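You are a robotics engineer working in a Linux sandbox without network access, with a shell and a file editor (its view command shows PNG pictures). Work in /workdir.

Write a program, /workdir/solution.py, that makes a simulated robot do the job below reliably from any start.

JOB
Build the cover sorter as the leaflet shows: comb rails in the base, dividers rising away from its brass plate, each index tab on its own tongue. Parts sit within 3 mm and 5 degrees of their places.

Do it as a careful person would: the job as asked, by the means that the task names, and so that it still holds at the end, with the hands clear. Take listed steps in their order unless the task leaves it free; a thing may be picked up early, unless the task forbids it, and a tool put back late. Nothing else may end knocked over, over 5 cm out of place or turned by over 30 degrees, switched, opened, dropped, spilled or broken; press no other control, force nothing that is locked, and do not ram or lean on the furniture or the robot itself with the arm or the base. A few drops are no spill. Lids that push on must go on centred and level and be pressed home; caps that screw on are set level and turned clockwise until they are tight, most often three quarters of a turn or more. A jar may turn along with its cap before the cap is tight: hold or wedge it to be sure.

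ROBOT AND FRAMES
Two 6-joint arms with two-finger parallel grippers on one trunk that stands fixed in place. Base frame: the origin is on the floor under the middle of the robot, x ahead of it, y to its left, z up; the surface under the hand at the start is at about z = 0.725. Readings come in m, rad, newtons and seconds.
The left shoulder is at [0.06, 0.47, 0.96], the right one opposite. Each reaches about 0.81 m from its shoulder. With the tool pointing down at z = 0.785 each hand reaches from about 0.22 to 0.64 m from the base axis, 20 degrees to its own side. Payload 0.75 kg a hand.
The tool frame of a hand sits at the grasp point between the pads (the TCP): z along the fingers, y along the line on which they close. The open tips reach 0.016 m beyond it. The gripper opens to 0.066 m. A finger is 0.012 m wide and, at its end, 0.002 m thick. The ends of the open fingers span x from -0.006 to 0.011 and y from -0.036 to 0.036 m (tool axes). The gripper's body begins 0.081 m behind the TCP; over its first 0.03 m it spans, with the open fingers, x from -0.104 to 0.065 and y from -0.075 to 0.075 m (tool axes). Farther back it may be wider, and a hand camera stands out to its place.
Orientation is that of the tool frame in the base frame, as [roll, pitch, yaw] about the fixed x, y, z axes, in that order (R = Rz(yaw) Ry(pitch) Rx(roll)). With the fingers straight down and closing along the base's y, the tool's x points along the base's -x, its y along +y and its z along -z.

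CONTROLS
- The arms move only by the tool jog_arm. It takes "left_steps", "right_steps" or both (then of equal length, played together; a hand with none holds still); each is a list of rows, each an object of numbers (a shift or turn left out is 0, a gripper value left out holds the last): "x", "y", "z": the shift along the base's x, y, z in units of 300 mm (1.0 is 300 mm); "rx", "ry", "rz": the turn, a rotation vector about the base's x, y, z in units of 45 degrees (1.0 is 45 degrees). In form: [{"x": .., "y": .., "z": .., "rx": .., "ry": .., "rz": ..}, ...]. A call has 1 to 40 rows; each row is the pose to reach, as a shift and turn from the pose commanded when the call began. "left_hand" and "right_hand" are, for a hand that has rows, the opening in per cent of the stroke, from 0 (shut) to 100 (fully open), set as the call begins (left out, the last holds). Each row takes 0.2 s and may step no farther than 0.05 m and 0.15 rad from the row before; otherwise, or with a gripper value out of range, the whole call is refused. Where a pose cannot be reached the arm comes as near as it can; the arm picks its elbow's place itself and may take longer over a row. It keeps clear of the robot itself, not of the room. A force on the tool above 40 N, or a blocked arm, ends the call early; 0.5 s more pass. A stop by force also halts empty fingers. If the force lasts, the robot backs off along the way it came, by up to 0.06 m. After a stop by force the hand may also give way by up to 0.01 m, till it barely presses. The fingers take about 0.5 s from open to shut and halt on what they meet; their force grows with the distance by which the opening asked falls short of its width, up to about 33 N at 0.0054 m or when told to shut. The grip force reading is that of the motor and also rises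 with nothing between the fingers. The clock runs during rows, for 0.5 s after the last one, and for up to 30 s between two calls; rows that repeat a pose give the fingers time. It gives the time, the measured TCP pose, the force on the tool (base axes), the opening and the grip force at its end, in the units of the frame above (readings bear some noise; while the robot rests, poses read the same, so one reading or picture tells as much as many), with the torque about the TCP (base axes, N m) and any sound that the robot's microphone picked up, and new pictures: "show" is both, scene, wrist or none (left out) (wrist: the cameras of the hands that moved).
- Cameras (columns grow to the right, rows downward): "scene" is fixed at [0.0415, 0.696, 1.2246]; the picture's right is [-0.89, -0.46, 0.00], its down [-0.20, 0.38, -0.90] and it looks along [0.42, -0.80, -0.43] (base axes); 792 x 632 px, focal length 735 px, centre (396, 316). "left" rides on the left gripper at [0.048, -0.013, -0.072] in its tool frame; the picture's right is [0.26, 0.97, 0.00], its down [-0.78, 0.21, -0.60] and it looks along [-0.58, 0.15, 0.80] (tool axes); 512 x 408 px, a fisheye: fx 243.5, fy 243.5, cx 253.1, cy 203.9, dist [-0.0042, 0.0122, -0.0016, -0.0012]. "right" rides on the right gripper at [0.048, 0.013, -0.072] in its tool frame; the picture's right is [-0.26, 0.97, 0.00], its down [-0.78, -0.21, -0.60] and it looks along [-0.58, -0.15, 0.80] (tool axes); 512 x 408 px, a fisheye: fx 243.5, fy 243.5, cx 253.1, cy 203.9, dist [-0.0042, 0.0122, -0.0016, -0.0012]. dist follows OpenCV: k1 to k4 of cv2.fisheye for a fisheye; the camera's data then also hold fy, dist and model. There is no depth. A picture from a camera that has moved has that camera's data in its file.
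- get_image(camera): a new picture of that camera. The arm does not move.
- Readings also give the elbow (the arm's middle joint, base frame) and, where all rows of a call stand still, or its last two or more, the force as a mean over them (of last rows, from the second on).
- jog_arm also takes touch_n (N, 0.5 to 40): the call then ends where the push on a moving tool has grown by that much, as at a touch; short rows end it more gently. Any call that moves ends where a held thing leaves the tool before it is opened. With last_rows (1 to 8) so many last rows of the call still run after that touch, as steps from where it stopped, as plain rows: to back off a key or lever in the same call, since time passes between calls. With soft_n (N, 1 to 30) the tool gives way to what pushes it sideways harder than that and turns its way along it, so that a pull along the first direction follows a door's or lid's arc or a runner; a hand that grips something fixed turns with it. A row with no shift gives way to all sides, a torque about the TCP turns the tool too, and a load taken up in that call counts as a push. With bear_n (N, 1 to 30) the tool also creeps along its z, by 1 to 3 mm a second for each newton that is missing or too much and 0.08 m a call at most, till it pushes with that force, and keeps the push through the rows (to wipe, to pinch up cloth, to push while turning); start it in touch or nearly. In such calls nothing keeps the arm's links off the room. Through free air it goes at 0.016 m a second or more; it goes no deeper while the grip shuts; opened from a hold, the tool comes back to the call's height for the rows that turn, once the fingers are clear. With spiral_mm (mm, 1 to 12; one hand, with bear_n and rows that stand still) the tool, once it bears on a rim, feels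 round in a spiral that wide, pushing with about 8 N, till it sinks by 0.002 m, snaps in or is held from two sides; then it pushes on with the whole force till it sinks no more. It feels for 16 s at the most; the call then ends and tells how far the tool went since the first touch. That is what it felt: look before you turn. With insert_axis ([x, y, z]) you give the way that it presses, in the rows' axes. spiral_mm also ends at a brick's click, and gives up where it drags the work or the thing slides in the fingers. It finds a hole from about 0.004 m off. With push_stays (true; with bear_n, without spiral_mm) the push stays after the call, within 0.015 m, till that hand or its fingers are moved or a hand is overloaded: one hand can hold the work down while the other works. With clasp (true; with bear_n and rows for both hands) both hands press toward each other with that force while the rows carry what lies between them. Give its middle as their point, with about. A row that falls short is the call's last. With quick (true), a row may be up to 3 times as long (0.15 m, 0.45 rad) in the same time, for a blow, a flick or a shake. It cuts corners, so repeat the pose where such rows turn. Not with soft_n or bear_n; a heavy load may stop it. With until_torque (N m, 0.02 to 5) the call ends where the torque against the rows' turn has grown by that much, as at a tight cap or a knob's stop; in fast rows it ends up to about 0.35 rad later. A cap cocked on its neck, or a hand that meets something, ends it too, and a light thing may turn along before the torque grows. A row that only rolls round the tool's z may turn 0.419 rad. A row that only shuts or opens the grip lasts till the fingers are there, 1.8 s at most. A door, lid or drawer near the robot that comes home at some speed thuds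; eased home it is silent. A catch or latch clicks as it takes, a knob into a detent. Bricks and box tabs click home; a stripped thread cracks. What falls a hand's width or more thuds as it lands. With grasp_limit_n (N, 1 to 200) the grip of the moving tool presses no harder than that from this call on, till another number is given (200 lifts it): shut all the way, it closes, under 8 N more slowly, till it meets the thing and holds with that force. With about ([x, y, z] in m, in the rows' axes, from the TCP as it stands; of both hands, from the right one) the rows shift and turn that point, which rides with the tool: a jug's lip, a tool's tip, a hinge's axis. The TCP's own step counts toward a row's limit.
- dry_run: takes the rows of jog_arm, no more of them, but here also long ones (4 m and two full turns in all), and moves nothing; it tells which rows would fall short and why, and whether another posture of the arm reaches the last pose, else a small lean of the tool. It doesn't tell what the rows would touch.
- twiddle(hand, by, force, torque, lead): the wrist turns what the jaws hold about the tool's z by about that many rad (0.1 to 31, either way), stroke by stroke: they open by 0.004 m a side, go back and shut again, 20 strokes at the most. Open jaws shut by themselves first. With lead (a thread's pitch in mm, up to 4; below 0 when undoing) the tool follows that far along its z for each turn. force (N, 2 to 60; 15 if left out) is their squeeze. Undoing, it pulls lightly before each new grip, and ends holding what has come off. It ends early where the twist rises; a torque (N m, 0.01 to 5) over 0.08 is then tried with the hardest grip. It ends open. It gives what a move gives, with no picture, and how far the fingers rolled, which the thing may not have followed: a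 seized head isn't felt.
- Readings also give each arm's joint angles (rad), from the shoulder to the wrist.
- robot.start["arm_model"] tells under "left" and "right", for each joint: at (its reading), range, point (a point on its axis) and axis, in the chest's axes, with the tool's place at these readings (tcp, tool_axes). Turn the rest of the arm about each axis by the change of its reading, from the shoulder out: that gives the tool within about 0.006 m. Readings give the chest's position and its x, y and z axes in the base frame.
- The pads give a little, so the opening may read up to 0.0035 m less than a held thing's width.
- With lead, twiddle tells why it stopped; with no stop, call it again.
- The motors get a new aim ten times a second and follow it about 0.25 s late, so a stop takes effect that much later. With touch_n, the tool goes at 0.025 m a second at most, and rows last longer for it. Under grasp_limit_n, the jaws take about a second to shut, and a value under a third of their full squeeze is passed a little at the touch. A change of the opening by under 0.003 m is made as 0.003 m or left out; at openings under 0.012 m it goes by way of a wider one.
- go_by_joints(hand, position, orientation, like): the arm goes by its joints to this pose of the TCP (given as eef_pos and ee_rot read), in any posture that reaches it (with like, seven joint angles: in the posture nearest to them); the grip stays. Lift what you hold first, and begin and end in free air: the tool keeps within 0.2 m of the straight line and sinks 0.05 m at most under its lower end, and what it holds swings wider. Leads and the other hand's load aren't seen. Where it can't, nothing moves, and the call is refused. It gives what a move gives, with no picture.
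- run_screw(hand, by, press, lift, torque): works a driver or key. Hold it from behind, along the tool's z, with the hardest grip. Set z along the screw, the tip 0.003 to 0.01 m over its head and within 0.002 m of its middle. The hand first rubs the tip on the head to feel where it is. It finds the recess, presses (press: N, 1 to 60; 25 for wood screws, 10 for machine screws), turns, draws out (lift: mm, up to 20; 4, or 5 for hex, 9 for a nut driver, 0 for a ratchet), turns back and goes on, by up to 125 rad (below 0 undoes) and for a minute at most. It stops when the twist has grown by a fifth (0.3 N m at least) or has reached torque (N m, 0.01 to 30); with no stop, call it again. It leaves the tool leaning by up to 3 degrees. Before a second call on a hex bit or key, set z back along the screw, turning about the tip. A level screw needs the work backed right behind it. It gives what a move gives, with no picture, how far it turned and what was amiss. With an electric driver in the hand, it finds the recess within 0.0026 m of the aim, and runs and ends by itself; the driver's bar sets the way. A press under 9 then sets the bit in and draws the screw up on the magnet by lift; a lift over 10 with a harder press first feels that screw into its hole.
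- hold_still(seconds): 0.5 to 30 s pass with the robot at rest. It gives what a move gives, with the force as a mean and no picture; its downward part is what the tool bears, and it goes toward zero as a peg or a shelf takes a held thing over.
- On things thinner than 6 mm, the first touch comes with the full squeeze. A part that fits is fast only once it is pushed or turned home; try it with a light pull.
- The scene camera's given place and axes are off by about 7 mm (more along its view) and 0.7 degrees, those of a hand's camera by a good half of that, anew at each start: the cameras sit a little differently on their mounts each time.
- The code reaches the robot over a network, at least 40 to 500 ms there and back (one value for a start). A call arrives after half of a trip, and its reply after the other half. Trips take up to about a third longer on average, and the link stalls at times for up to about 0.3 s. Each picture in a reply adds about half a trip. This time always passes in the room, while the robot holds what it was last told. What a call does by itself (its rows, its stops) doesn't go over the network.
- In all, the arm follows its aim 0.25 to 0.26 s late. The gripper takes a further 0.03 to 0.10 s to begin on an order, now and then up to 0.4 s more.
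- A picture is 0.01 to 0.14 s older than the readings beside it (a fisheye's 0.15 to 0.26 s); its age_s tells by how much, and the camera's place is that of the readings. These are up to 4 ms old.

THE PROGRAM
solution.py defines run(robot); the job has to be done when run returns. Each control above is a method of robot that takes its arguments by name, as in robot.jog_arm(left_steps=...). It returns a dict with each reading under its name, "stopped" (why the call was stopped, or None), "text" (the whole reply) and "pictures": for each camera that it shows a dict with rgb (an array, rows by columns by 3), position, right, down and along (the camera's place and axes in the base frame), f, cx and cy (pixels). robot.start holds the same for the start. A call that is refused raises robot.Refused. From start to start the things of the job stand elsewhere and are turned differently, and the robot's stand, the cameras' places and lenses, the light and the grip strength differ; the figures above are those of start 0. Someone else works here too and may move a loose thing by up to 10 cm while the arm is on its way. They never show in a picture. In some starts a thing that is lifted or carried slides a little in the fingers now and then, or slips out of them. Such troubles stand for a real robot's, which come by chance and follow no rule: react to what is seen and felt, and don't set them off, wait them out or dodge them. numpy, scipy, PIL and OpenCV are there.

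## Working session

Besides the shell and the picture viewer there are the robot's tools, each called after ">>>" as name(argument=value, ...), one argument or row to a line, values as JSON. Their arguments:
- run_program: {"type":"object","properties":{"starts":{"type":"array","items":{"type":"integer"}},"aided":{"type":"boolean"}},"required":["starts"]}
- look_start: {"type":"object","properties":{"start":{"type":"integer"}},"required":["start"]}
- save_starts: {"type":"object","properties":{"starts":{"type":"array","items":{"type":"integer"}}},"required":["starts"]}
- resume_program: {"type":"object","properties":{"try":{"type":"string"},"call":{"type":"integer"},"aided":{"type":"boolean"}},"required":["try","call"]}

Start 0 reads:
clock: 0.0
left_eef_pos: [0.2888, 0.0285, 1.0365]
left_ee_rot: [3.127, -0.005, 3.142]
left_wrist_force: [0.0, -0.5, 0.4]
left_torque: [0.02, -0.03, 0.03]
left_grip_width: 0.0659
left_grip_force: 0.0
left_joint angles: [1.093, 0.534, 0.0, 0.874, -0.002, 1.747, 1.091]
left_elbow: [0.1541, 0.2891, 1.1879]
right_eef_pos: [0.4068, -0.3436, 0.9817]
right_ee_rot: [-3.136, -0.009, -3.14]
right_wrist_force: [0.7, -0.7, 0.0]
right_torque: [0.01, 0.03, -0.01]
right_grip_width: 0.0659
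right_grip_force: 0.0
right_joint angles: [0.351, 0.07, 0.0, 1.751, -0.002, 1.332, 0.347]
right_elbow: [0.1349, -0.4419, 1.255]
chest position: [0.0001, -0.0001, 0.96]
chest axes: [[1.0, 0.0, 0.0], [0.0, 1.0, 0.0], [0.0, 0.0, 1.0]]
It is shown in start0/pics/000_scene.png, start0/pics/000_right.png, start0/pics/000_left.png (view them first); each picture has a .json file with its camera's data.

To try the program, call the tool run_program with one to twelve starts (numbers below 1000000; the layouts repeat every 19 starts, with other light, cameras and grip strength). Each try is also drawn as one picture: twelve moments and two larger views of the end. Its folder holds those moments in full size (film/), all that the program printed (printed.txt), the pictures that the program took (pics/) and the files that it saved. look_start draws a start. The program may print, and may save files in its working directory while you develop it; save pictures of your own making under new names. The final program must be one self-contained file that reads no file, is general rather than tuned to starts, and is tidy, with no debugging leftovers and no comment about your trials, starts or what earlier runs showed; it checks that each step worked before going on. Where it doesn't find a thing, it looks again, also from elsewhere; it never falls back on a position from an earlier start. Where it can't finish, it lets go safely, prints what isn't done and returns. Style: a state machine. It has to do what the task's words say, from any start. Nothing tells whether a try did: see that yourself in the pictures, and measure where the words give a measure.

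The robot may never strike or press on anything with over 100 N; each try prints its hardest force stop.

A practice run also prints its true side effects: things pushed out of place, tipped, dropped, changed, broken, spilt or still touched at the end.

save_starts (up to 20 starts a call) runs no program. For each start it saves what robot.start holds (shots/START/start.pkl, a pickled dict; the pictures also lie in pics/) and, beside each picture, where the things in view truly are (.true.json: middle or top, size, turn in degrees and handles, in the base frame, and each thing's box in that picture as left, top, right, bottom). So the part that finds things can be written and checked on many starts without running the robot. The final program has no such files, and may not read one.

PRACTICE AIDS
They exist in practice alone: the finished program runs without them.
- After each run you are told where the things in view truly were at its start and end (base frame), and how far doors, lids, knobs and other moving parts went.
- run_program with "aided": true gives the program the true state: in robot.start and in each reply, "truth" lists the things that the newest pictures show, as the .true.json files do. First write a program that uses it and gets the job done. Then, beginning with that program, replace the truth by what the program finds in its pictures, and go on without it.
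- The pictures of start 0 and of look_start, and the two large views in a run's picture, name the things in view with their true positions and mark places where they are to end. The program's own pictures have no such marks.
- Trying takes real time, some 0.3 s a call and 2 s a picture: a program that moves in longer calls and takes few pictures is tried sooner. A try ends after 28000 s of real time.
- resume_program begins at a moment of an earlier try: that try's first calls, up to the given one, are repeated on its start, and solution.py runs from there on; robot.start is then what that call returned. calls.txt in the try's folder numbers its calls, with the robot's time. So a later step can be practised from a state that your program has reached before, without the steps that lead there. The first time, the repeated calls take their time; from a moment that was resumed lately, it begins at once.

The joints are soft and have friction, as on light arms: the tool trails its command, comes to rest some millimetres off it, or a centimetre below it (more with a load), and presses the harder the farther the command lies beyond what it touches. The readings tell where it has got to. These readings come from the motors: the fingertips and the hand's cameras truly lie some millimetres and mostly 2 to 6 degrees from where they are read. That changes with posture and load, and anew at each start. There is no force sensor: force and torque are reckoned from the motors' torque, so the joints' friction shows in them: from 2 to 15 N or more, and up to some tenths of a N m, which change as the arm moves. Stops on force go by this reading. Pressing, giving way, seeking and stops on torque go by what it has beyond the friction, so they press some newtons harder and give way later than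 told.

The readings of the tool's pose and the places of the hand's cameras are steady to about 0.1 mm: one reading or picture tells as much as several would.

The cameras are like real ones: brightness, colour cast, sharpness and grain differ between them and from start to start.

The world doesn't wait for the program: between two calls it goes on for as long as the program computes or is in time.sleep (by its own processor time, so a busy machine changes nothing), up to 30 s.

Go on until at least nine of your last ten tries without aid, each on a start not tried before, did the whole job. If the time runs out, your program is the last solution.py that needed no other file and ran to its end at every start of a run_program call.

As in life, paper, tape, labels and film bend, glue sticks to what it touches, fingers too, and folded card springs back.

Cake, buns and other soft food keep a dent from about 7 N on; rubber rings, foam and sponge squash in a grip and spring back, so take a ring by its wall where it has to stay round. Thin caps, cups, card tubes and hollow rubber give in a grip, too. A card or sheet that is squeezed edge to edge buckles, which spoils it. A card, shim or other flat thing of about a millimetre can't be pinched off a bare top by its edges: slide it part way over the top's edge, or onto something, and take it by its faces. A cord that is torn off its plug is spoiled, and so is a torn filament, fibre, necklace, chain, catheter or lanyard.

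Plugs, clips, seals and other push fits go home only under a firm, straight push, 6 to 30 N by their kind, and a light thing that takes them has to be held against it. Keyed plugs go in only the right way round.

```bash
cd /workdir; ls -laR . | head -50; for f in start0/pics/*.json; do echo $f; cat $f; echo; done; nproc; free -g; python3 -V; python3 -c "import cv2, scipy, numpy; print(cv2.__version__, scipy.__version__, numpy.__version__)"
```

```text
.:
total 16
drwxr-xr-x  4 agent agent 4096 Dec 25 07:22 .
drwxr-xr-x 22 root  root  4096 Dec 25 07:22 ..
drwxr-xr-x  2 agent agent 4096 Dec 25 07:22 pics
drwxr-xr-x  3 agent agent 4096 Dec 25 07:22 start0

./pics:
total 8
drwxr-xr-x 2 agent agent 4096 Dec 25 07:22 .
drwxr-xr-x 4 agent agent 4096 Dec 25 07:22 ..

./start0:
total 12
drwxr-xr-x 3 agent agent 4096 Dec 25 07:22 .
drwxr-xr-x 4 agent agent 4096 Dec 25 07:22 ..
drwxr-xr-x 2 agent agent 4096 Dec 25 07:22 pics

./start0/pics:
total 1228
drwxr-xr-x 2 agent agent   4096 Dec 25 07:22 .
drwxr-xr-x 3 agent agent   4096 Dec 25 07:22 ..
-rw-r--r-- 1 agent agent    274 Jan  1  1970 000_left.json
-rw-r--r-- 1 agent agent 300293 Jan  1  1970 000_left.png
-rw-r--r-- 1 agent agent    278 Jan  1  1970 000_right.json
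-rw-r--r-- 1 agent agent 296236 Jan  1  1970 000_right.png
-rw-r--r-- 1 agent agent    198 Jan  1  1970 000_scene.json
-rw-r--r-- 1 agent agent 632201 Jan  1  1970 000_scene.png
start0/pics/000_left.json
{"position": [0.24, 0.0147, 1.1091], "right": [-0.2549, 0.9668, 0.0142], "down": [0.7788, 0.1967, 0.5956], "along": [0.5731, 0.1629, -0.8031], "f": 243.5, "cx": 253.1, "cy": 203.9, "fy": 243.5, "dist": [-0.0042, 0.0122, -0.0016, -0.0012], "model": "fisheye", "age_s": 0.238}
start0/pics/000_right.json
{"position": [0.3594, -0.3303, 1.0552], "right": [0.254, 0.9672, -0.0065], "down": [0.7808, -0.2011, 0.5917], "along": [0.5709, -0.1555, -0.8062], "f": 243.5, "cx": 253.1, "cy": 203.9, "fy": 243.5, "dist": [-0.0042, 0.0122, -0.0016, -0.0012], "model": "fisheye", "age_s": 0.195}
start0/pics/000_scene.json
{"position": [0.0415, 0.696, 1.2246], "right": [-0.8866, -0.4625, 0.0], "down": [-0.1992, 0.3819, -0.9025], "along": [0.4174, -0.8002, -0.4307], "f": 734.9, "cx": 396.0, "cy": 316.0, "age_s": 0.028}
2
               total        used        free      shared  buff/cache   available
Mem:               3           0           3           0           0           3
Swap:              0           0           0
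Python 3.13.15
4.12.0 1.16.1 2.3.5
```

View /workdir/start0/pics/000_scene.png

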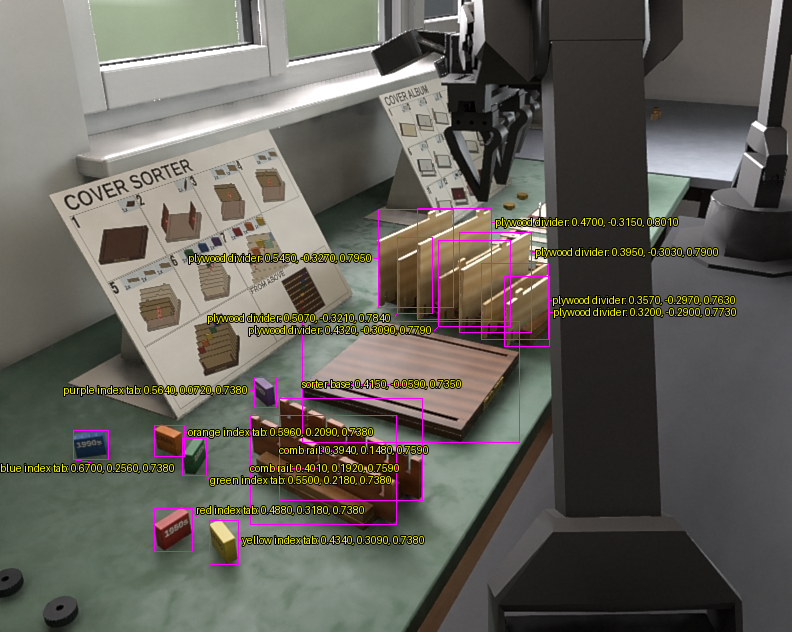

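View /workdir/start0/pics/000_right.png

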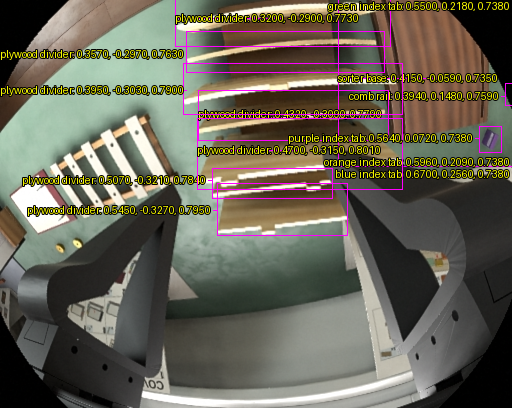

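View /workdir/start0/pics/000_left.png

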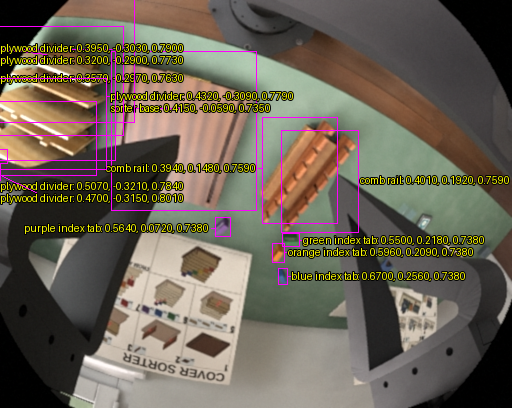

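>>> save_starts(
  starts=[0,1,2,3,4,5,6,7,8,9,10,11,12,13,14,15,16,17,18],
)

```text
shots/0: start.pkl, pics/000_scene.true.json, pics/000_right.true.json, pics/000_left.true.json
shots/1: start.pkl, pics/000_scene.true.json, pics/000_right.true.json, pics/000_left.true.json
shots/2: start.pkl, pics/000_scene.true.json, pics/000_right.true.json, pics/000_left.true.json
shots/3: start.pkl, pics/000_scene.true.json, pics/000_right.true.json, pics/000_left.true.json
shots/4: start.pkl, pics/000_scene.true.json, pics/000_right.true.json, pics/000_left.true.json
shots/5: start.pkl, pics/000_scene.true.json, pics/000_right.true.json, pics/000_left.true.json
shots/6: start.pkl, pics/000_scene.true.json, pics/000_right.true.json, pics/000_left.true.json
shots/7: start.pkl, pics/000_scene.true.json, pics/000_right.true.json, pics/000_left.true.json
shots/8: start.pkl, pics/000_scene.true.json, pics/000_right.true.json, pics/000_left.true.json
shots/9: start.pkl, pics/000_scene.true.json, pics/000_right.true.json, pics/000_left.true.json
shots/10: start.pkl, pics/000_scene.true.json, pics/000_right.true.json, pics/000_left.true.json
shots/11: start.pkl, pics/000_scene.true.json, pics/000_right.true.json, pics/000_left.true.json
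shots/12: start.pkl, pics/000_scene.true.json, pics/000_right.true.json, pics/000_left.true.json
shots/13: start.pkl, pics/000_scene.true.json, pics/000_right.true.json, pics/000_left.true.json
shots/14: start.pkl, pics/000_scene.true.json, pics/000_right.true.json, pics/000_left.true.json
shots/15: start.pkl, pics/000_scene.true.json, pics/000_right.true.json, pics/000_left.true.json
shots/16: start.pkl, pics/000_scene.true.json, pics/000_right.true.json, pics/000_left.true.json
shots/17: start.pkl, pics/000_scene.true.json, pics/000_right.true.json, pics/000_left.true.json
shots/18: start.pkl, pics/000_scene.true.json, pics/000_right.true.json, pics/000_left.true.json
```

>>> look_start(
  start=1,
)

```text
clock: 0.0
left_eef_pos: [0.3491, 0.0591, 0.9802]
left_ee_rot: [3.129, -0.007, 3.142]
left_wrist_force: [-0.2, 0.5, 0.2]
left_torque: [-0.03, 0.0, 0.0]
left_grip_width: 0.0661
left_grip_force: 0.1
left_joint angles: [0.958, 0.539, 0.0, 1.054, 0.0, 1.562, 0.956]
left_elbow: [0.1781, 0.302, 1.1871]
right_eef_pos: [0.3752, -0.2872, 1.0611]
right_ee_rot: [-3.138, -0.01, -3.139]
right_wrist_force: [0.5, 0.4, -0.2]
right_torque: [0.0, 0.01, 0.0]
right_grip_width: 0.0661
right_grip_force: 0.1
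right_joint angles: [0.525, 0.024, 0.0, 1.539, 0.002, 1.59, 0.522]
right_elbow: [0.1181, -0.4371, 1.259]
chest position: [-0.0002, -0.0, 0.9601]
chest axes: [[1.0, 0.0, 0.0], [0.0, 1.0, 0.0], [0.0, 0.0, 1.0]]
pictures: runs/002_start1/pics/000_scene.png, runs/002_start1/pics/000_right.png, runs/002_start1/pics/000_left.png
```

```bash
cd /workdir; ls shots/0 shots/0/pics; cat shots/0/pics/000_scene.true.json; echo; python3 -c "
import pickle
d=pickle.load(open('shots/0/start.pkl','rb'))
for k,v in d.items():
    if k=='pictures':
        for c,p in v.items(): print(c,{a:(b if a!='rgb' else b.shape) for a,b in p.items()})
    else: print(k,repr(v))
"
```

```text
shots/0:
pics
start.pkl

shots/0/pics:
000_left.json
000_left.png
000_left.true.json
000_right.json
000_right.png
000_right.true.json
000_scene.json
000_scene.png
000_scene.true.json
{"time_s": 0.0, "things": [{"name": "sorter base", "centre": [0.415, -0.059, 0.735], "size": [0.21, 0.22, 0.02], "yaw": -89.0, "tilt": 0, "foot_top_z": [0.725, 0.745], "box": [302, 321, 519, 442]}, {"name": "comb rail", "centre": [0.401, 0.192, 0.759], "size": [0.196, 0.006, 0.048], "yaw": -9.0, "tilt": 0, "foot_top_z": [0.735, 0.783], "box": [250, 415, 396, 524]}, {"name": "comb rail", "centre": [0.394, 0.148, 0.759], "size": [0.196, 0.006, 0.048], "yaw": -9.0, "tilt": 0, "foot_top_z": [0.735, 0.783], "box": [279, 398, 422, 500]}, {"name": "plywood divider", "centre": [0.357, -0.297, 0.763], "size": [0.204, 0.005, 0.056], "yaw": -99.0, "tilt": 0, "foot_top_z": [0.735, 0.791], "box": [481, 263, 548, 339]}, {"name": "plywood divider", "centre": [0.32, -0.29, 0.773], "size": [0.204, 0.005, 0.077], "yaw": -99.0, "tilt": 0, "foot_top_z": [0.735, 0.812], "box": [504, 276, 549, 346]}, {"name": "red index tab", "centre": [0.488, 0.318, 0.738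], "size": [0.032, 0.012, 0.026], "yaw": -101.0, "tilt": 0, "foot_top_z": [0.725, 0.751], "box": [154, 508, 192, 551]}, {"name": "plywood divider", "centre": [0.432, -0.309, 0.779], "size": [0.204, 0.005, 0.088], "yaw": -99.0, "tilt": 0, "foot_top_z": [0.735, 0.823], "box": [438, 240, 510, 326]}, {"name": "orange index tab", "centre": [0.596, 0.209, 0.738], "size": [0.032, 0.012, 0.026], "yaw": -3.0, "tilt": 0, "foot_top_z": [0.725, 0.751], "box": [154, 425, 184, 456]}, {"name": "plywood divider", "centre": [0.507, -0.321, 0.784], "size": [0.204, 0.005, 0.099], "yaw": -99.0, "tilt": 0, "foot_top_z": [0.735, 0.834], "box": [397, 237, 432, 313]}, {"name": "yellow index tab", "centre": [0.434, 0.309, 0.738], "size": [0.032, 0.012, 0.026], "yaw": -25.0, "tilt": 0, "foot_top_z": [0.725, 0.751], "box": [209, 520, 238, 564]}, {"name": "plywood divider", "centre": [0.395, -0.303, 0.79], "size": [0.204, 0.005, 0.11], "yaw": -99.0, "tilt": 0, "foot_top_z": [0.735, 0.845], "box": [459, 232, 531, 332]}, {"name": "green index tab", "centre": [0.55, 0.218, 0.738], "size": [0.032, 0.012, 0.026], "yaw": 109.0, "tilt": 0, "foot_top_z": [0.725, 0.751], "box": [182, 438, 206, 475]}, {"name": "plywood divider", "centre": [0.545, -0.327, 0.795], "size": [0.204, 0.005, 0.121], "yaw": -99.0, "tilt": 0, "foot_top_z": [0.735, 0.856], "box": [378, 209, 453, 307]}, {"name": "blue index tab", "centre": [0.67, 0.256, 0.738], "size": [0.032, 0.012, 0.026], "yaw": -137.0, "tilt": 0, "foot_top_z": [0.725, 0.751], "box": [73, 430, 108, 459]}, {"name": "plywood divider", "centre": [0.47, -0.315, 0.801], "size": [0.204, 0.005, 0.132], "yaw": -99.0, "tilt": 0, "foot_top_z": [0.735, 0.867], "box": [417, 208, 491, 319]}, {"name": "purple index tab", "centre": [0.564, 0.072, 0.738], "size": [0.032, 0.012, 0.026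], "yaw": 156.0, "tilt": 0, "foot_top_z": [0.725, 0.751], "box": [254, 377, 276, 407]}]}
stopped None
text 'clock: 0.0\nleft_eef_pos: [0.2888, 0.0285, 1.0365]\nleft_ee_rot: [3.127, -0.005, 3.142]\nleft_wrist_force: [0.0, -0.5, 0.4]\nleft_torque: [0.02, -0.03, 0.03]\nleft_grip_width: 0.0659\nleft_grip_force: 0.0\nleft_joint angles: [1.093, 0.534, 0.0, 0.874, -0.002, 1.747, 1.091]\nleft_elbow: [0.1541, 0.2891, 1.1879]\nright_eef_pos: [0.4068, -0.3436, 0.9817]\nright_ee_rot: [-3.136, -0.009, -3.14]\nright_wrist_force: [0.7, -0.7, 0.0]\nright_torque: [0.01, 0.03, -0.01]\nright_grip_width: 0.0659\nright_grip_force: 0.0\nright_joint angles: [0.351, 0.07, 0.0, 1.751, -0.002, 1.332, 0.347]\nright_elbow: [0.1349, -0.4419, 1.255]\nchest position: [0.0001, -0.0001, 0.96]\nchest axes: [[1.0, 0.0, 0.0], [0.0, 1.0, 0.0], [0.0, 0.0, 1.0]]'
clock 0.0
left_eef_pos [0.2888, 0.0285, 1.0365]
left_ee_rot [3.127, -0.005, 3.142]
left_wrist_force [0.0, -0.5, 0.4]
left_torque [0.02, -0.03, 0.03]
left_grip_width 0.0659
left_grip_force 0.0
left_joint angles [1.093, 0.534, 0.0, 0.874, -0.002, 1.747, 1.091]
left_elbow [0.1541, 0.2891, 1.1879]
right_eef_pos [0.4068, -0.3436, 0.9817]
right_ee_rot [-3.136, -0.009, -3.14]
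right_wrist_force [0.7, -0.7, 0.0]
right_torque [0.01, 0.03, -0.01]
right_grip_width 0.0659
right_grip_force 0.0
right_joint angles [0.351, 0.07, 0.0, 1.751, -0.002, 1.332, 0.347]
right_elbow [0.1349, -0.4419, 1.255]
chest position [0.0001, -0.0001, 0.96]
chest axes [[1.0, 0.0, 0.0], [0.0, 1.0, 0.0], [0.0, 0.0, 1.0]]
scene {'position': array([0.0415, 0.696 , 1.2246]), 'right': array([-0.8866, -0.4625,  0.    ]), 'down': array([-0.1992,  0.3819, -0.9025]), 'along': array([ 0.4174, -0.8002, -0.4307]), 'f': 734.9, 'cx': 396.0, 'cy': 316.0, 'age_s': 0.028, 'rgb': (632, 792, 3)}
right {'position': array([ 0.3594, -0.3303,  1.0552]), 'right': array([ 0.254 ,  0.9672, -0.0065]), 'down': array([ 0.7808, -0.2011,  0.5917]), 'along': array([ 0.5709, -0.1555, -0.8062]), 'f': 243.5, 'cx': 253.1, 'cy': 203.9, 'fy': 243.5, 'dist': array([-0.0042,  0.0122, -0.0016, -0.0012]), 'model': 'fisheye', 'age_s': 0.195, 'rgb': (408, 512, 3)}
left {'position': array([0.24  , 0.0147, 1.1091]), 'right': array([-0.2549,  0.9668,  0.0142]), 'down': array([0.7788, 0.1967, 0.5956]), 'along': array([ 0.5731,  0.1629, -0.8031]), 'f': 243.5, 'cx': 253.1, 'cy': 203.9, 'fy': 243.5, 'dist': array([-0.0042,  0.0122, -0.0016, -0.0012]), 'model': 'fisheye', 'age_s': 0.238, 'rgb': (408, 512, 3)}
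arm_model {'left': {'at': [1.0931, 0.53407, 0.0, 0.87493, -0.00105, 1.74707, 1.09153], 'range': [[-3.05433, 3.05433], [-1.81514, 1.22173], [0.0, 0.0], [0.03491, 3.10669], [-3.05433, 3.05433], [-1.8326, 2.19911], [-3.05433, 3.05433]], 'point': [[0.06, 0.47, -0.048], [0.06, 0.47, 0.0], [0.06, 0.47, 0.0], [0.1538, 0.2888, 0.2279], [0.2445, 0.1135, 0.2601], [0.2899, 0.0259, 0.2762], [0.2893, 0.0273, 0.1715]], 'axis': [[0.0, 0.0, -1.0], [0.8881, 0.4597, 0.0], [0.0, 0.0, 0.0], [0.8881, 0.4597, 0.0], [-0.4537, 0.8765, -0.161], [0.888, 0.4598, 0.001], [0.0058, -0.0134, 0.9999]], 'slides': [False, False, False, False, False, False, False], 'tcp': [0.2888, 0.0286, 0.0765], 'tool_axes': [[-1.0, 0.0005, 0.005], [0.0006, 0.9999, 0.0134], [-0.005, 0.0134, -0.9999]]}, 'right': {'at': [0.35029, 0.06929, 0.0, 1.74969, -0.00122, 1.33256, 0.34732], 'range': [[-3.05433, 3.05433], [-1.81514, 1.22173], [0.0, 0.0], [0.03491, 3.10669], [-3.05433, 3.05433], [-1.8326, 2.19911], [-3.05433, 3.05433]], 'point': [[0.06, -0.47, -0.0481], [0.06, -0.47, 0.0], [0.06, -0.47, 0.0], [0.1353, -0.4425, 0.2952], [0.3174, -0.376, 0.246], [0.4085, -0.3427, 0.2214], [0.4075, -0.3432, 0.1167]], 'axis': [[0.0, 0.0, 1.0], [-0.3431, 0.9393, 0.0], [0.0, 0.0, 0.0], [-0.3431, 0.9393, 0.0], [0.9105, 0.3326, -0.2457], [-0.3434, 0.9392, -0.0012], [-0.009, -0.0045, -1.0]], 'slides': [False, False, False, False, False, False, False], 'tcp': [0.4068, -0.3436, 0.0217], 'tool_axes': [[-1.0, -0.0024, 0.0082], [-0.0024, 1.0, -0.0045], [-0.0082, -0.0045, -1.0]]}}
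```

View /workdir/shots/0/pics/000_scene.png

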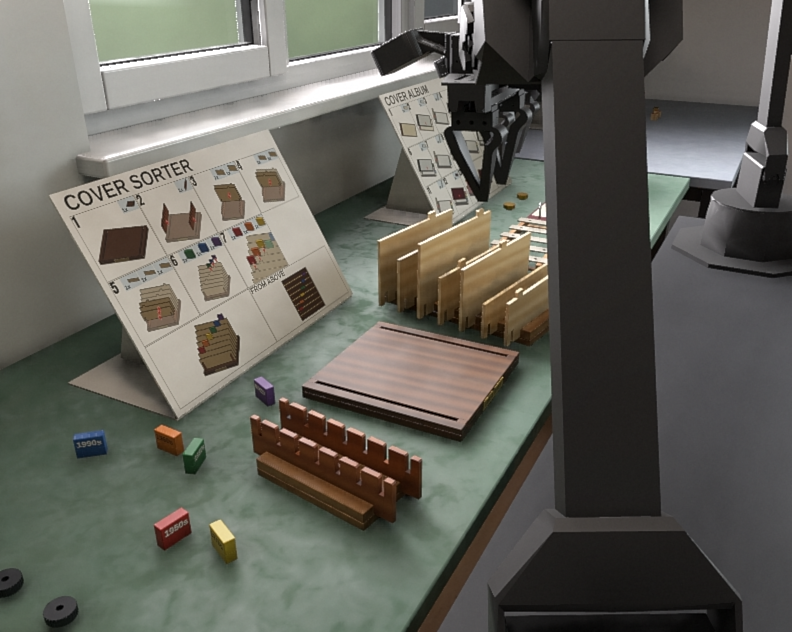

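View /workdir/runs/002_start1/pics/000_scene.png

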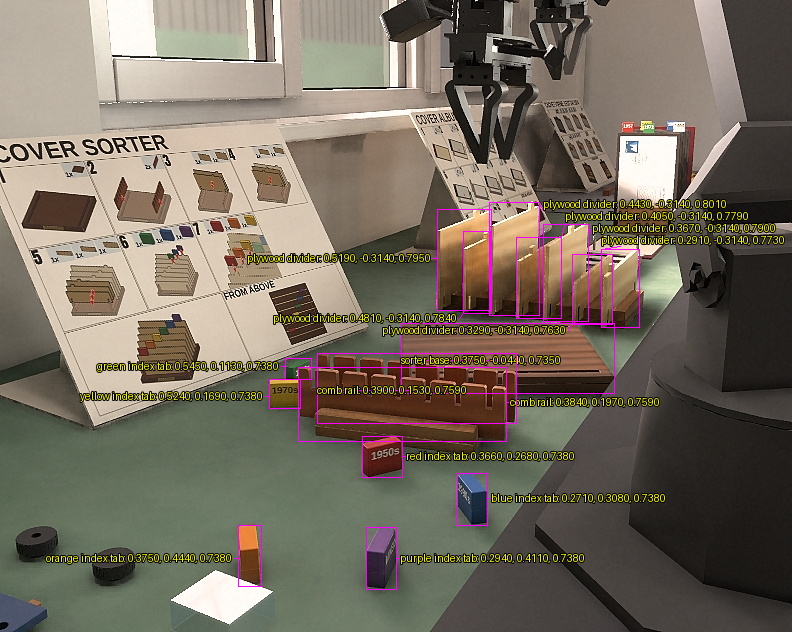

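```bash
cd /workdir; mkdir -p dev; cat > dev/mont.py <<'E'
import sys, cv2, numpy as np
def mont(files, out, cols, scale=1.0, labels=None):
    ims=[cv2.imread(f) if isinstance(f,str) else f for f in files]
    ims=[cv2.resize(i,None,fx=scale,fy=scale,interpolation=cv2.INTER_AREA if scale<1 else cv2.INTER_CUBIC) for i in ims]
    h=max(i.shape[0] for i in ims); w=max(i.shape[1] for i in ims)
    rows=(len(ims)+cols-1)//cols
    M=np.zeros((rows*h,cols*w,3),np.uint8)
    for k,i in enumerate(ims):
        r,c=divmod(k,cols); M[r*h:r*h+i.shape[0],c*w:c*w+i.shape[1]]=i
        t=labels[k] if labels else (files[k][-32:] if isinstance(files[k],str) else str(k))
        cv2.putText(M,t,(c*w+3,r*h+14),0,0.45,(0,255,255),1)
    cv2.imwrite(out,M)
if __name__=='__main__':
    mont(sys.argv[4:],sys.argv[1],int(sys.argv[2]),float(sys.argv[3]))
E
python3 dev/mont.py dev/m1.png 3 0.7 $(for i in 2 3 4 5 6 7 8 9 10; do echo shots/$i/pics/000_scene.png; done)
python3 dev/mont.py dev/m2.png 3 0.7 $(for i in 11 12 13 14 15 16 17 18; do echo shots/$i/pics/000_scene.png; done)
python3 - <<'E'
import json,pickle
for s in range(19):
    T={}
    for c in ['scene','left','right']:
        for t in json.load(open(f'shots/{s}/pics/000_{c}.true.json'))['things']:
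            T[(t['name'],tuple(t['centre']))]=t
    d=pickle.load(open(f'shots/{s}/start.pkl','rb'))
    print('==',s,'cam',d['pictures']['scene']['position'],d['pictures']['scene']['f'],'sh',d['arm_model']['left']['point'][1],d['arm_model']['right']['point'][1],d['chest position'])
    L=list(T.values())
    print('  base',[(t['centre'],t['yaw'],t['size']) for t in L if 'base' in t['name']],'rails',[(t['centre'][:2],t['yaw']) for t in L if 'rail' in t['name']])
    D=sorted([t for t in L if 'divider' in t['name']],key=lambda t:t['centre'][0])
    print('  div',D[0]['centre'][:2],D[-1]['centre'][:2],[(t['size'][2],t['yaw']) for t in D])
    print('  tabs',[(t['name'][:3],*t['centre'][:2],t['yaw']) for t in L if 'tab' in t['name']], [t['name'] for t in L if not any(k in t['name'] for k in ['tab','rail','divider','base'])])
E
```

```text
== 0 cam [0.0415 0.696  1.2246] 734.9 sh [0.06, 0.47, 0.0] [0.06, -0.47, 0.0] [0.0001, -0.0001, 0.96]
  base [([0.415, -0.059, 0.735], -89.0, [0.21, 0.22, 0.02])] rails [([0.401, 0.192], -9.0), ([0.394, 0.148], -9.0)]
  div [0.32, -0.29] [0.545, -0.327] [(0.077, -99.0), (0.056, -99.0), (0.11, -99.0), (0.088, -99.0), (0.132, -99.0), (0.099, -99.0), (0.121, -99.0)]
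  tabs [('red', 0.488, 0.318, -101.0), ('ora', 0.596, 0.209, -3.0), ('yel', 0.434, 0.309, -25.0), ('gre', 0.55, 0.218, 109.0), ('blu', 0.67, 0.256, -137.0), ('pur', 0.564, 0.072, 156.0)] []
== 1 cam [0.06   0.8744 1.0371] 868.2 sh [0.06, 0.47, 0.0] [0.06, -0.47, 0.0] [-0.0002, -0.0, 0.9601]
  base [([0.375, -0.044, 0.735], -65.0, [0.21, 0.22, 0.02])] rails [([0.384, 0.197], 7.0), ([0.39, 0.153], 7.0)]
  div [0.291, -0.314] [0.519, -0.314] [(0.077, -90.0), (0.056, -90.0), (0.11, -90.0), (0.088, -90.0), (0.132, -90.0), (0.099, -90.0), (0.121, -90.0)]
  tabs [('red', 0.366, 0.268, 54.0), ('ora', 0.375, 0.444, 128.0), ('yel', 0.524, 0.169, 28.0), ('gre', 0.545, 0.113, -93.0), ('blu', 0.271, 0.308, 131.0), ('pur', 0.294, 0.411, -77.0)] []
== 2 cam [0.0419 0.9115 1.0858] 868.2 sh [0.06, 0.47, 0.0] [0.06, -0.47, 0.0] [0.0001, 0.0001, 0.9601]
  base [([0.453, 0.043, 0.735], -92.0, [0.21, 0.22, 0.02])] rails [([0.44, 0.257], 0.0), ([0.44, 0.213], 0.0)]
  div [0.317, -0.258] [0.538, -0.201] [(0.077, -76.0), (0.056, -76.0), (0.11, -76.0), (0.088, -76.0), (0.132, -76.0), (0.099, -76.0), (0.121, -76.0)]
  tabs [('red', 0.599, 0.177, -95.0), ('ora', 0.545, 0.341, 51.0), ('yel', 0.308, 0.35, 8.0), ('gre', 0.549, 0.477, 33.0), ('blu', 0.3, 0.174, 126.0), ('pur', 0.443, 0.35, 169.0)] []
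== 3 cam [ 0.2641 -0.7256  1.2104] 707.0 sh [0.06, 0.47, 0.0] [0.06, -0.47, 0.0] [-0.0001, -0.0001, 0.96]
  base [([0.476, 0.064, 0.735], 85.0, [0.21, 0.22, 0.02])] rails [([0.479, 0.298], 18.0), ([0.492, 0.256], 18.0)]
  div [0.328, -0.185] [0.556, -0.178] [(0.077, -88.0), (0.056, -88.0), (0.11, -88.0), (0.088, -88.0), (0.132, -88.0), (0.099, -88.0), (0.121, -88.0)]
  tabs [('red', 0.33, 0.217, 78.0), ('ora', 0.58, 0.496, 120.0), ('yel', 0.387, 0.507, -139.0), ('gre', 0.623, 0.284, 45.0), ('blu', 0.393, 0.434, 40.0), ('pur', 0.333, 0.286, 94.0)] []
== 4 cam [ 0.246  -0.9473  1.0925] 868.2 sh [0.06, 0.47, 0.0] [0.06, -0.47, 0.0] [-0.0001, -0.0001, 0.9601]
  base [([0.464, -0.046, 0.735], -97.0, [0.21, 0.22, 0.02])] rails [([0.44, 0.157], 0.0), ([0.44, 0.113], 0.0)]
  div [0.293, -0.356] [0.521, -0.356] [(0.077, -90.0), (0.056, -90.0), (0.11, -90.0), (0.088, -90.0), (0.132, -90.0), (0.099, -90.0), (0.121, -90.0)]
  tabs [('red', 0.597, 0.355, 153.0), ('ora', 0.466, 0.284, 17.0), ('yel', 0.575, 0.244, -35.0), ('gre', 0.39, 0.211, 161.0), ('blu', 0.619, 0.121, 177.0), ('pur', 0.439, 0.33, -97.0)] []
== 5 cam [ 0.0183 -1.0783  1.2984] 868.2 sh [0.06, 0.47, 0.0] [0.06, -0.47, 0.0] [-0.0001, 0.0001, 0.96]
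  base [([0.527, -0.008, 0.735], -76.0, [0.21, 0.22, 0.02])] rails [([0.421, 0.226], -12.0), ([0.412, 0.183], -12.0)]
  div [0.373, -0.262] [0.601, -0.274] [(0.077, -93.0), (0.056, -93.0), (0.11, -93.0), (0.088, -93.0), (0.132, -93.0), (0.099, -93.0), (0.121, -93.0)]
  tabs [('red', 0.362, 0.111, 71.0), ('ora', 0.346, 0.304, -27.0), ('yel', 0.564, 0.285, 108.0), ('gre', 0.625, 0.254, 117.0), ('blu', 0.487, 0.374, 113.0), ('pur', 0.598, 0.161, 62.0)] []
== 6 cam [ 0.1569 -0.865   1.151 ] 868.2 sh [0.06, 0.47, 0.0] [0.06, -0.47, 0.0] [0.0001, -0.0, 0.96]
  base [([0.402, -0.04, 0.735], -90.0, [0.21, 0.22, 0.02])] rails [([0.386, 0.158], -4.0), ([0.383, 0.114], -4.0)]
  div [0.301, -0.278] [0.522, -0.334] [(0.077, -104.0), (0.056, -104.0), (0.11, -104.0), (0.088, -104.0), (0.132, -104.0), (0.099, -104.0), (0.121, -104.0)]
  tabs [('red', 0.34, 0.346, 136.0), ('ora', 0.483, 0.282, 177.0), ('yel', 0.539, 0.288, 4.0), ('gre', 0.313, 0.243, 121.0), ('blu', 0.523, 0.193, -76.0), ('pur', 0.5, 0.346, -84.0)] []
== 7 cam [0.3542 1.2265 1.2456] 868.2 sh [0.06, 0.47, 0.0] [0.06, -0.47, 0.0] [0.0001, 0.0002, 0.9599]
  base [([0.481, -0.005, 0.735], -84.0, [0.21, 0.22, 0.02])] rails [([0.426, 0.233], 10.0), ([0.434, 0.19], 10.0)]
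  div [0.36, -0.254] [0.574, -0.331] [(0.077, -110.0), (0.056, -110.0), (0.11, -110.0), (0.088, -110.0), (0.132, -110.0), (0.099, -110.0), (0.121, -110.0)]
  tabs [('red', 0.51, 0.432, -8.0), ('ora', 0.573, 0.273, 177.0), ('yel', 0.639, 0.34, -134.0), ('gre', 0.275, 0.028, -55.0), ('blu', 0.378, 0.301, -82.0), ('pur', 0.289, 0.352, 18.0)] []
== 8 cam [ 0.2717 -0.7873  1.161 ] 745.6 sh [0.06, 0.47, 0.0] [0.06, -0.47, 0.0] [0.0001, -0.0001, 0.96]
  base [([0.427, 0.004, 0.735], -91.0, [0.21, 0.22, 0.02])] rails [([0.382, 0.285], -2.0), ([0.381, 0.241], -2.0)]
  div [0.313, -0.228] [0.541, -0.224] [(0.077, -89.0), (0.056, -89.0), (0.11, -89.0), (0.088, -89.0), (0.132, -89.0), (0.099, -89.0), (0.121, -89.0)]
  tabs [('red', 0.536, 0.212, 86.0), ('ora', 0.238, 0.289, -145.0), ('yel', 0.615, 0.365, -64.0), ('gre', 0.327, 0.354, 112.0), ('blu', 0.549, 0.439, 55.0), ('pur', 0.362, 0.176, -159.0)] []
== 9 cam [0.288  0.9946 1.0997] 686.1 sh [0.06, 0.47, 0.0] [0.06, -0.47, 0.0] [0.0001, -0.0, 0.9597]
  base [([0.483, 0.033, 0.735], -103.0, [0.21, 0.22, 0.02])] rails [([0.41, 0.286], -5.0), ([0.406, 0.242], -5.0)]
  div [0.283, -0.233] [0.511, -0.223] [(0.077, -87.0), (0.056, -87.0), (0.11, -87.0), (0.088, -87.0), (0.132, -87.0), (0.099, -87.0), (0.121, -87.0)]
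  tabs [('red', 0.472, 0.452, -164.0), ('ora', 0.517, 0.372, 148.0), ('yel', 0.308, 0.066, -124.0), ('gre', 0.724, 0.429, 29.0), ('blu', 0.566, 0.222, 35.0), ('pur', 0.539, 0.291, -91.0)] []
== 10 cam [0.3325 0.7883 1.1821] 766.1 sh [0.06, 0.47, 0.0] [0.06, -0.47, 0.0] [0.0001, 0.0, 0.9599]
  base [([0.422, -0.071, 0.735], -3.0, [0.21, 0.22, 0.02])] rails [([0.401, 0.133], 8.0), ([0.407, 0.089], 8.0)]
  div [0.292, -0.325] [0.52, -0.33] [(0.077, -91.0), (0.056, -91.0), (0.11, -91.0), (0.088, -91.0), (0.132, -91.0), (0.099, -91.0), (0.121, -91.0)]
  tabs [('red', 0.635, 0.171, -128.0), ('ora', 0.277, 0.183, 73.0), ('yel', 0.461, 0.308, -87.0), ('gre', 0.581, 0.159, -168.0), ('blu', 0.436, 0.197, 73.0), ('pur', 0.495, 0.246, -49.0)] []
== 11 cam [0.3453 0.8146 1.2635] 658.5 sh [0.06, 0.47, 0.0] [0.06, -0.47, 0.0] [-0.0002, 0.0, 0.9601]
  base [([0.505, -0.04, 0.735], 170.0, [0.21, 0.22, 0.02])] rails [([0.433, 0.185], -18.0), ([0.42, 0.143], -18.0)]
  div [0.345, -0.286] [0.573, -0.305] [(0.077, -95.0), (0.056, -95.0), (0.11, -95.0), (0.088, -95.0), (0.132, -95.0), (0.099, -95.0), (0.121, -95.0)]
  tabs [('red', 0.492, 0.341, 66.0), ('ora', 0.579, 0.17, 170.0), ('yel', 0.54, 0.269, -79.0), ('gre', 0.451, 0.405, -104.0), ('blu', 0.346, 0.319, 11.0), ('pur', 0.379, 0.279, 37.0)] []
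== 12 cam [ 0.1052 -1.1557  1.1328] 868.2 sh [0.06, 0.47, 0.0] [0.06, -0.47, 0.0] [0.0, 0.0001, 0.9601]
  base [([0.419, 0.008, 0.735], -108.0, [0.21, 0.22, 0.02])] rails [([0.465, 0.286], -24.0), ([0.448, 0.245], -24.0)]
  div [0.31, -0.245] [0.536, -0.272] [(0.077, -97.0), (0.056, -97.0), (0.11, -97.0), (0.088, -97.0), (0.132, -97.0), (0.099, -97.0), (0.121, -97.0)]
  tabs [('red', 0.5, 0.436, -147.0), ('ora', 0.342, 0.417, -106.0), ('yel', 0.573, 0.381, 35.0), ('gre', 0.418, 0.372, -98.0), ('blu', 0.58, 0.162, 97.0), ('pur', 0.297, 0.21, -20.0)] []
== 13 cam [0.1062 0.832  1.0677] 868.2 sh [0.06, 0.47, 0.0] [0.06, -0.47, 0.0] [-0.0002, -0.0001, 0.9602]
  base [([0.458, -0.057, 0.735], -88.0, [0.21, 0.22, 0.02])] rails [([0.444, 0.197], 13.0), ([0.454, 0.154], 13.0)]
  div [0.302, -0.349] [0.527, -0.315] [(0.077, -81.0), (0.056, -81.0), (0.11, -81.0), (0.088, -81.0), (0.132, -81.0), (0.099, -81.0), (0.121, -81.0)]
  tabs [('red', 0.602, 0.114, -101.0), ('ora', 0.601, 0.205, 43.0), ('yel', 0.488, 0.374, 59.0), ('gre', 0.494, 0.313, -8.0), ('blu', 0.546, 0.364, 81.0), ('pur', 0.291, -0.035, -114.0)] []
== 14 cam [0.0254 0.7505 1.1498] 770.8 sh [0.06, 0.47, 0.0] [0.06, -0.47, 0.0] [-0.0, 0.0001, 0.9599]
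  base [([0.381, -0.093, 0.735], -86.0, [0.21, 0.22, 0.02])] rails [([0.39, 0.122], -7.0), ([0.385, 0.078], -7.0)]
  div [0.281, -0.348] [0.509, -0.354] [(0.077, -92.0), (0.056, -92.0), (0.11, -92.0), (0.088, -92.0), (0.132, -92.0), (0.099, -92.0), (0.121, -92.0)]
  tabs [('red', 0.327, 0.22, -94.0), ('ora', 0.578, 0.282, 115.0), ('yel', 0.363, 0.231, 104.0), ('gre', 0.482, 0.308, -166.0), ('blu', 0.468, 0.183, 94.0), ('pur', 0.4, 0.317, 116.0)] []
== 15 cam [0.0541 0.7773 1.1624] 792.2 sh [0.06, 0.47, 0.0] [0.06, -0.47, 0.0] [-0.0001, 0.0001, 0.9599]
  base [([0.494, -0.064, 0.735], -88.0, [0.21, 0.22, 0.02])] rails [([0.414, 0.148], -9.0), ([0.407, 0.104], -9.0)]
  div [0.307, -0.307] [0.532, -0.34] [(0.077, -98.0), (0.056, -98.0), (0.11, -98.0), (0.088, -98.0), (0.132, -98.0), (0.099, -98.0), (0.121, -98.0)]
  tabs [('red', 0.481, 0.385, 67.0), ('ora', 0.301, 0.231, 128.0), ('yel', 0.469, 0.232, -7.0), ('gre', 0.48, 0.295, -38.0), ('blu', 0.402, 0.253, 162.0), ('pur', 0.572, 0.325, -81.0)] []
== 16 cam [ 0.1683 -0.9008  1.1919] 789.6 sh [0.06, 0.47, 0.0] [0.06, -0.47, 0.0] [0.0, 0.0, 0.96]
  base [([0.374, -0.041, 0.735], -174.0, [0.21, 0.22, 0.02])] rails [([0.41, 0.234], 25.0), ([0.429, 0.195], 25.0)]
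  div [0.358, -0.278] [0.575, -0.348] [(0.077, -108.0), (0.056, -108.0), (0.11, -108.0), (0.088, -108.0), (0.132, -108.0), (0.099, -108.0), (0.121, -108.0)]
  tabs [('red', 0.438, 0.333, 49.0), ('ora', 0.378, 0.409, 65.0), ('yel', 0.536, -0.087, 30.0), ('gre', 0.61, 0.24, -126.0), ('blu', 0.641, 0.429, -160.0), ('pur', 0.309, 0.136, -86.0)] []
== 17 cam [ 0.3834 -0.8777  1.2523] 661.6 sh [0.06, 0.47, 0.0] [0.06, -0.47, 0.0] [0.0, 0.0001, 0.96]
  base [([0.5, -0.06, 0.735], -2.0, [0.21, 0.22, 0.02])] rails [([0.429, 0.186], -8.0), ([0.423, 0.142], -8.0)]
  div [0.302, -0.339] [0.527, -0.302] [(0.077, -81.0), (0.056, -81.0), (0.11, -81.0), (0.088, -81.0), (0.132, -81.0), (0.099, -81.0), (0.121, -81.0)]
  tabs [('red', 0.359, 0.019, -51.0), ('ora', 0.567, 0.104, -26.0), ('yel', 0.421, 0.307, 82.0), ('gre', 0.611, 0.278, -27.0), ('blu', 0.267, 0.225, -76.0), ('pur', 0.487, 0.282, 137.0)] []
== 18 cam [ 0.0626 -0.754   1.25  ] 868.2 sh [0.06, 0.47, 0.0] [0.06, -0.47, 0.0] [-0.0001, 0.0001, 0.96]
  base [([0.466, -0.052, 0.735], -89.0, [0.21, 0.22, 0.02])] rails [([0.515, 0.184], 0.0), ([0.515, 0.14], 0.0)]
  div [0.342, -0.319] [0.569, -0.298] [(0.077, -85.0), (0.056, -85.0), (0.11, -85.0), (0.088, -85.0), (0.132, -85.0), (0.099, -85.0), (0.121, -85.0)]
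  tabs [('red', 0.542, 0.271, 34.0), ('ora', 0.462, 0.255, 40.0), ('yel', 0.713, 0.274, 120.0), ('gre', 0.672, 0.198, 83.0), ('blu', 0.44, 0.392, 4.0), ('pur', 0.353, 0.119, 105.0)] []
```

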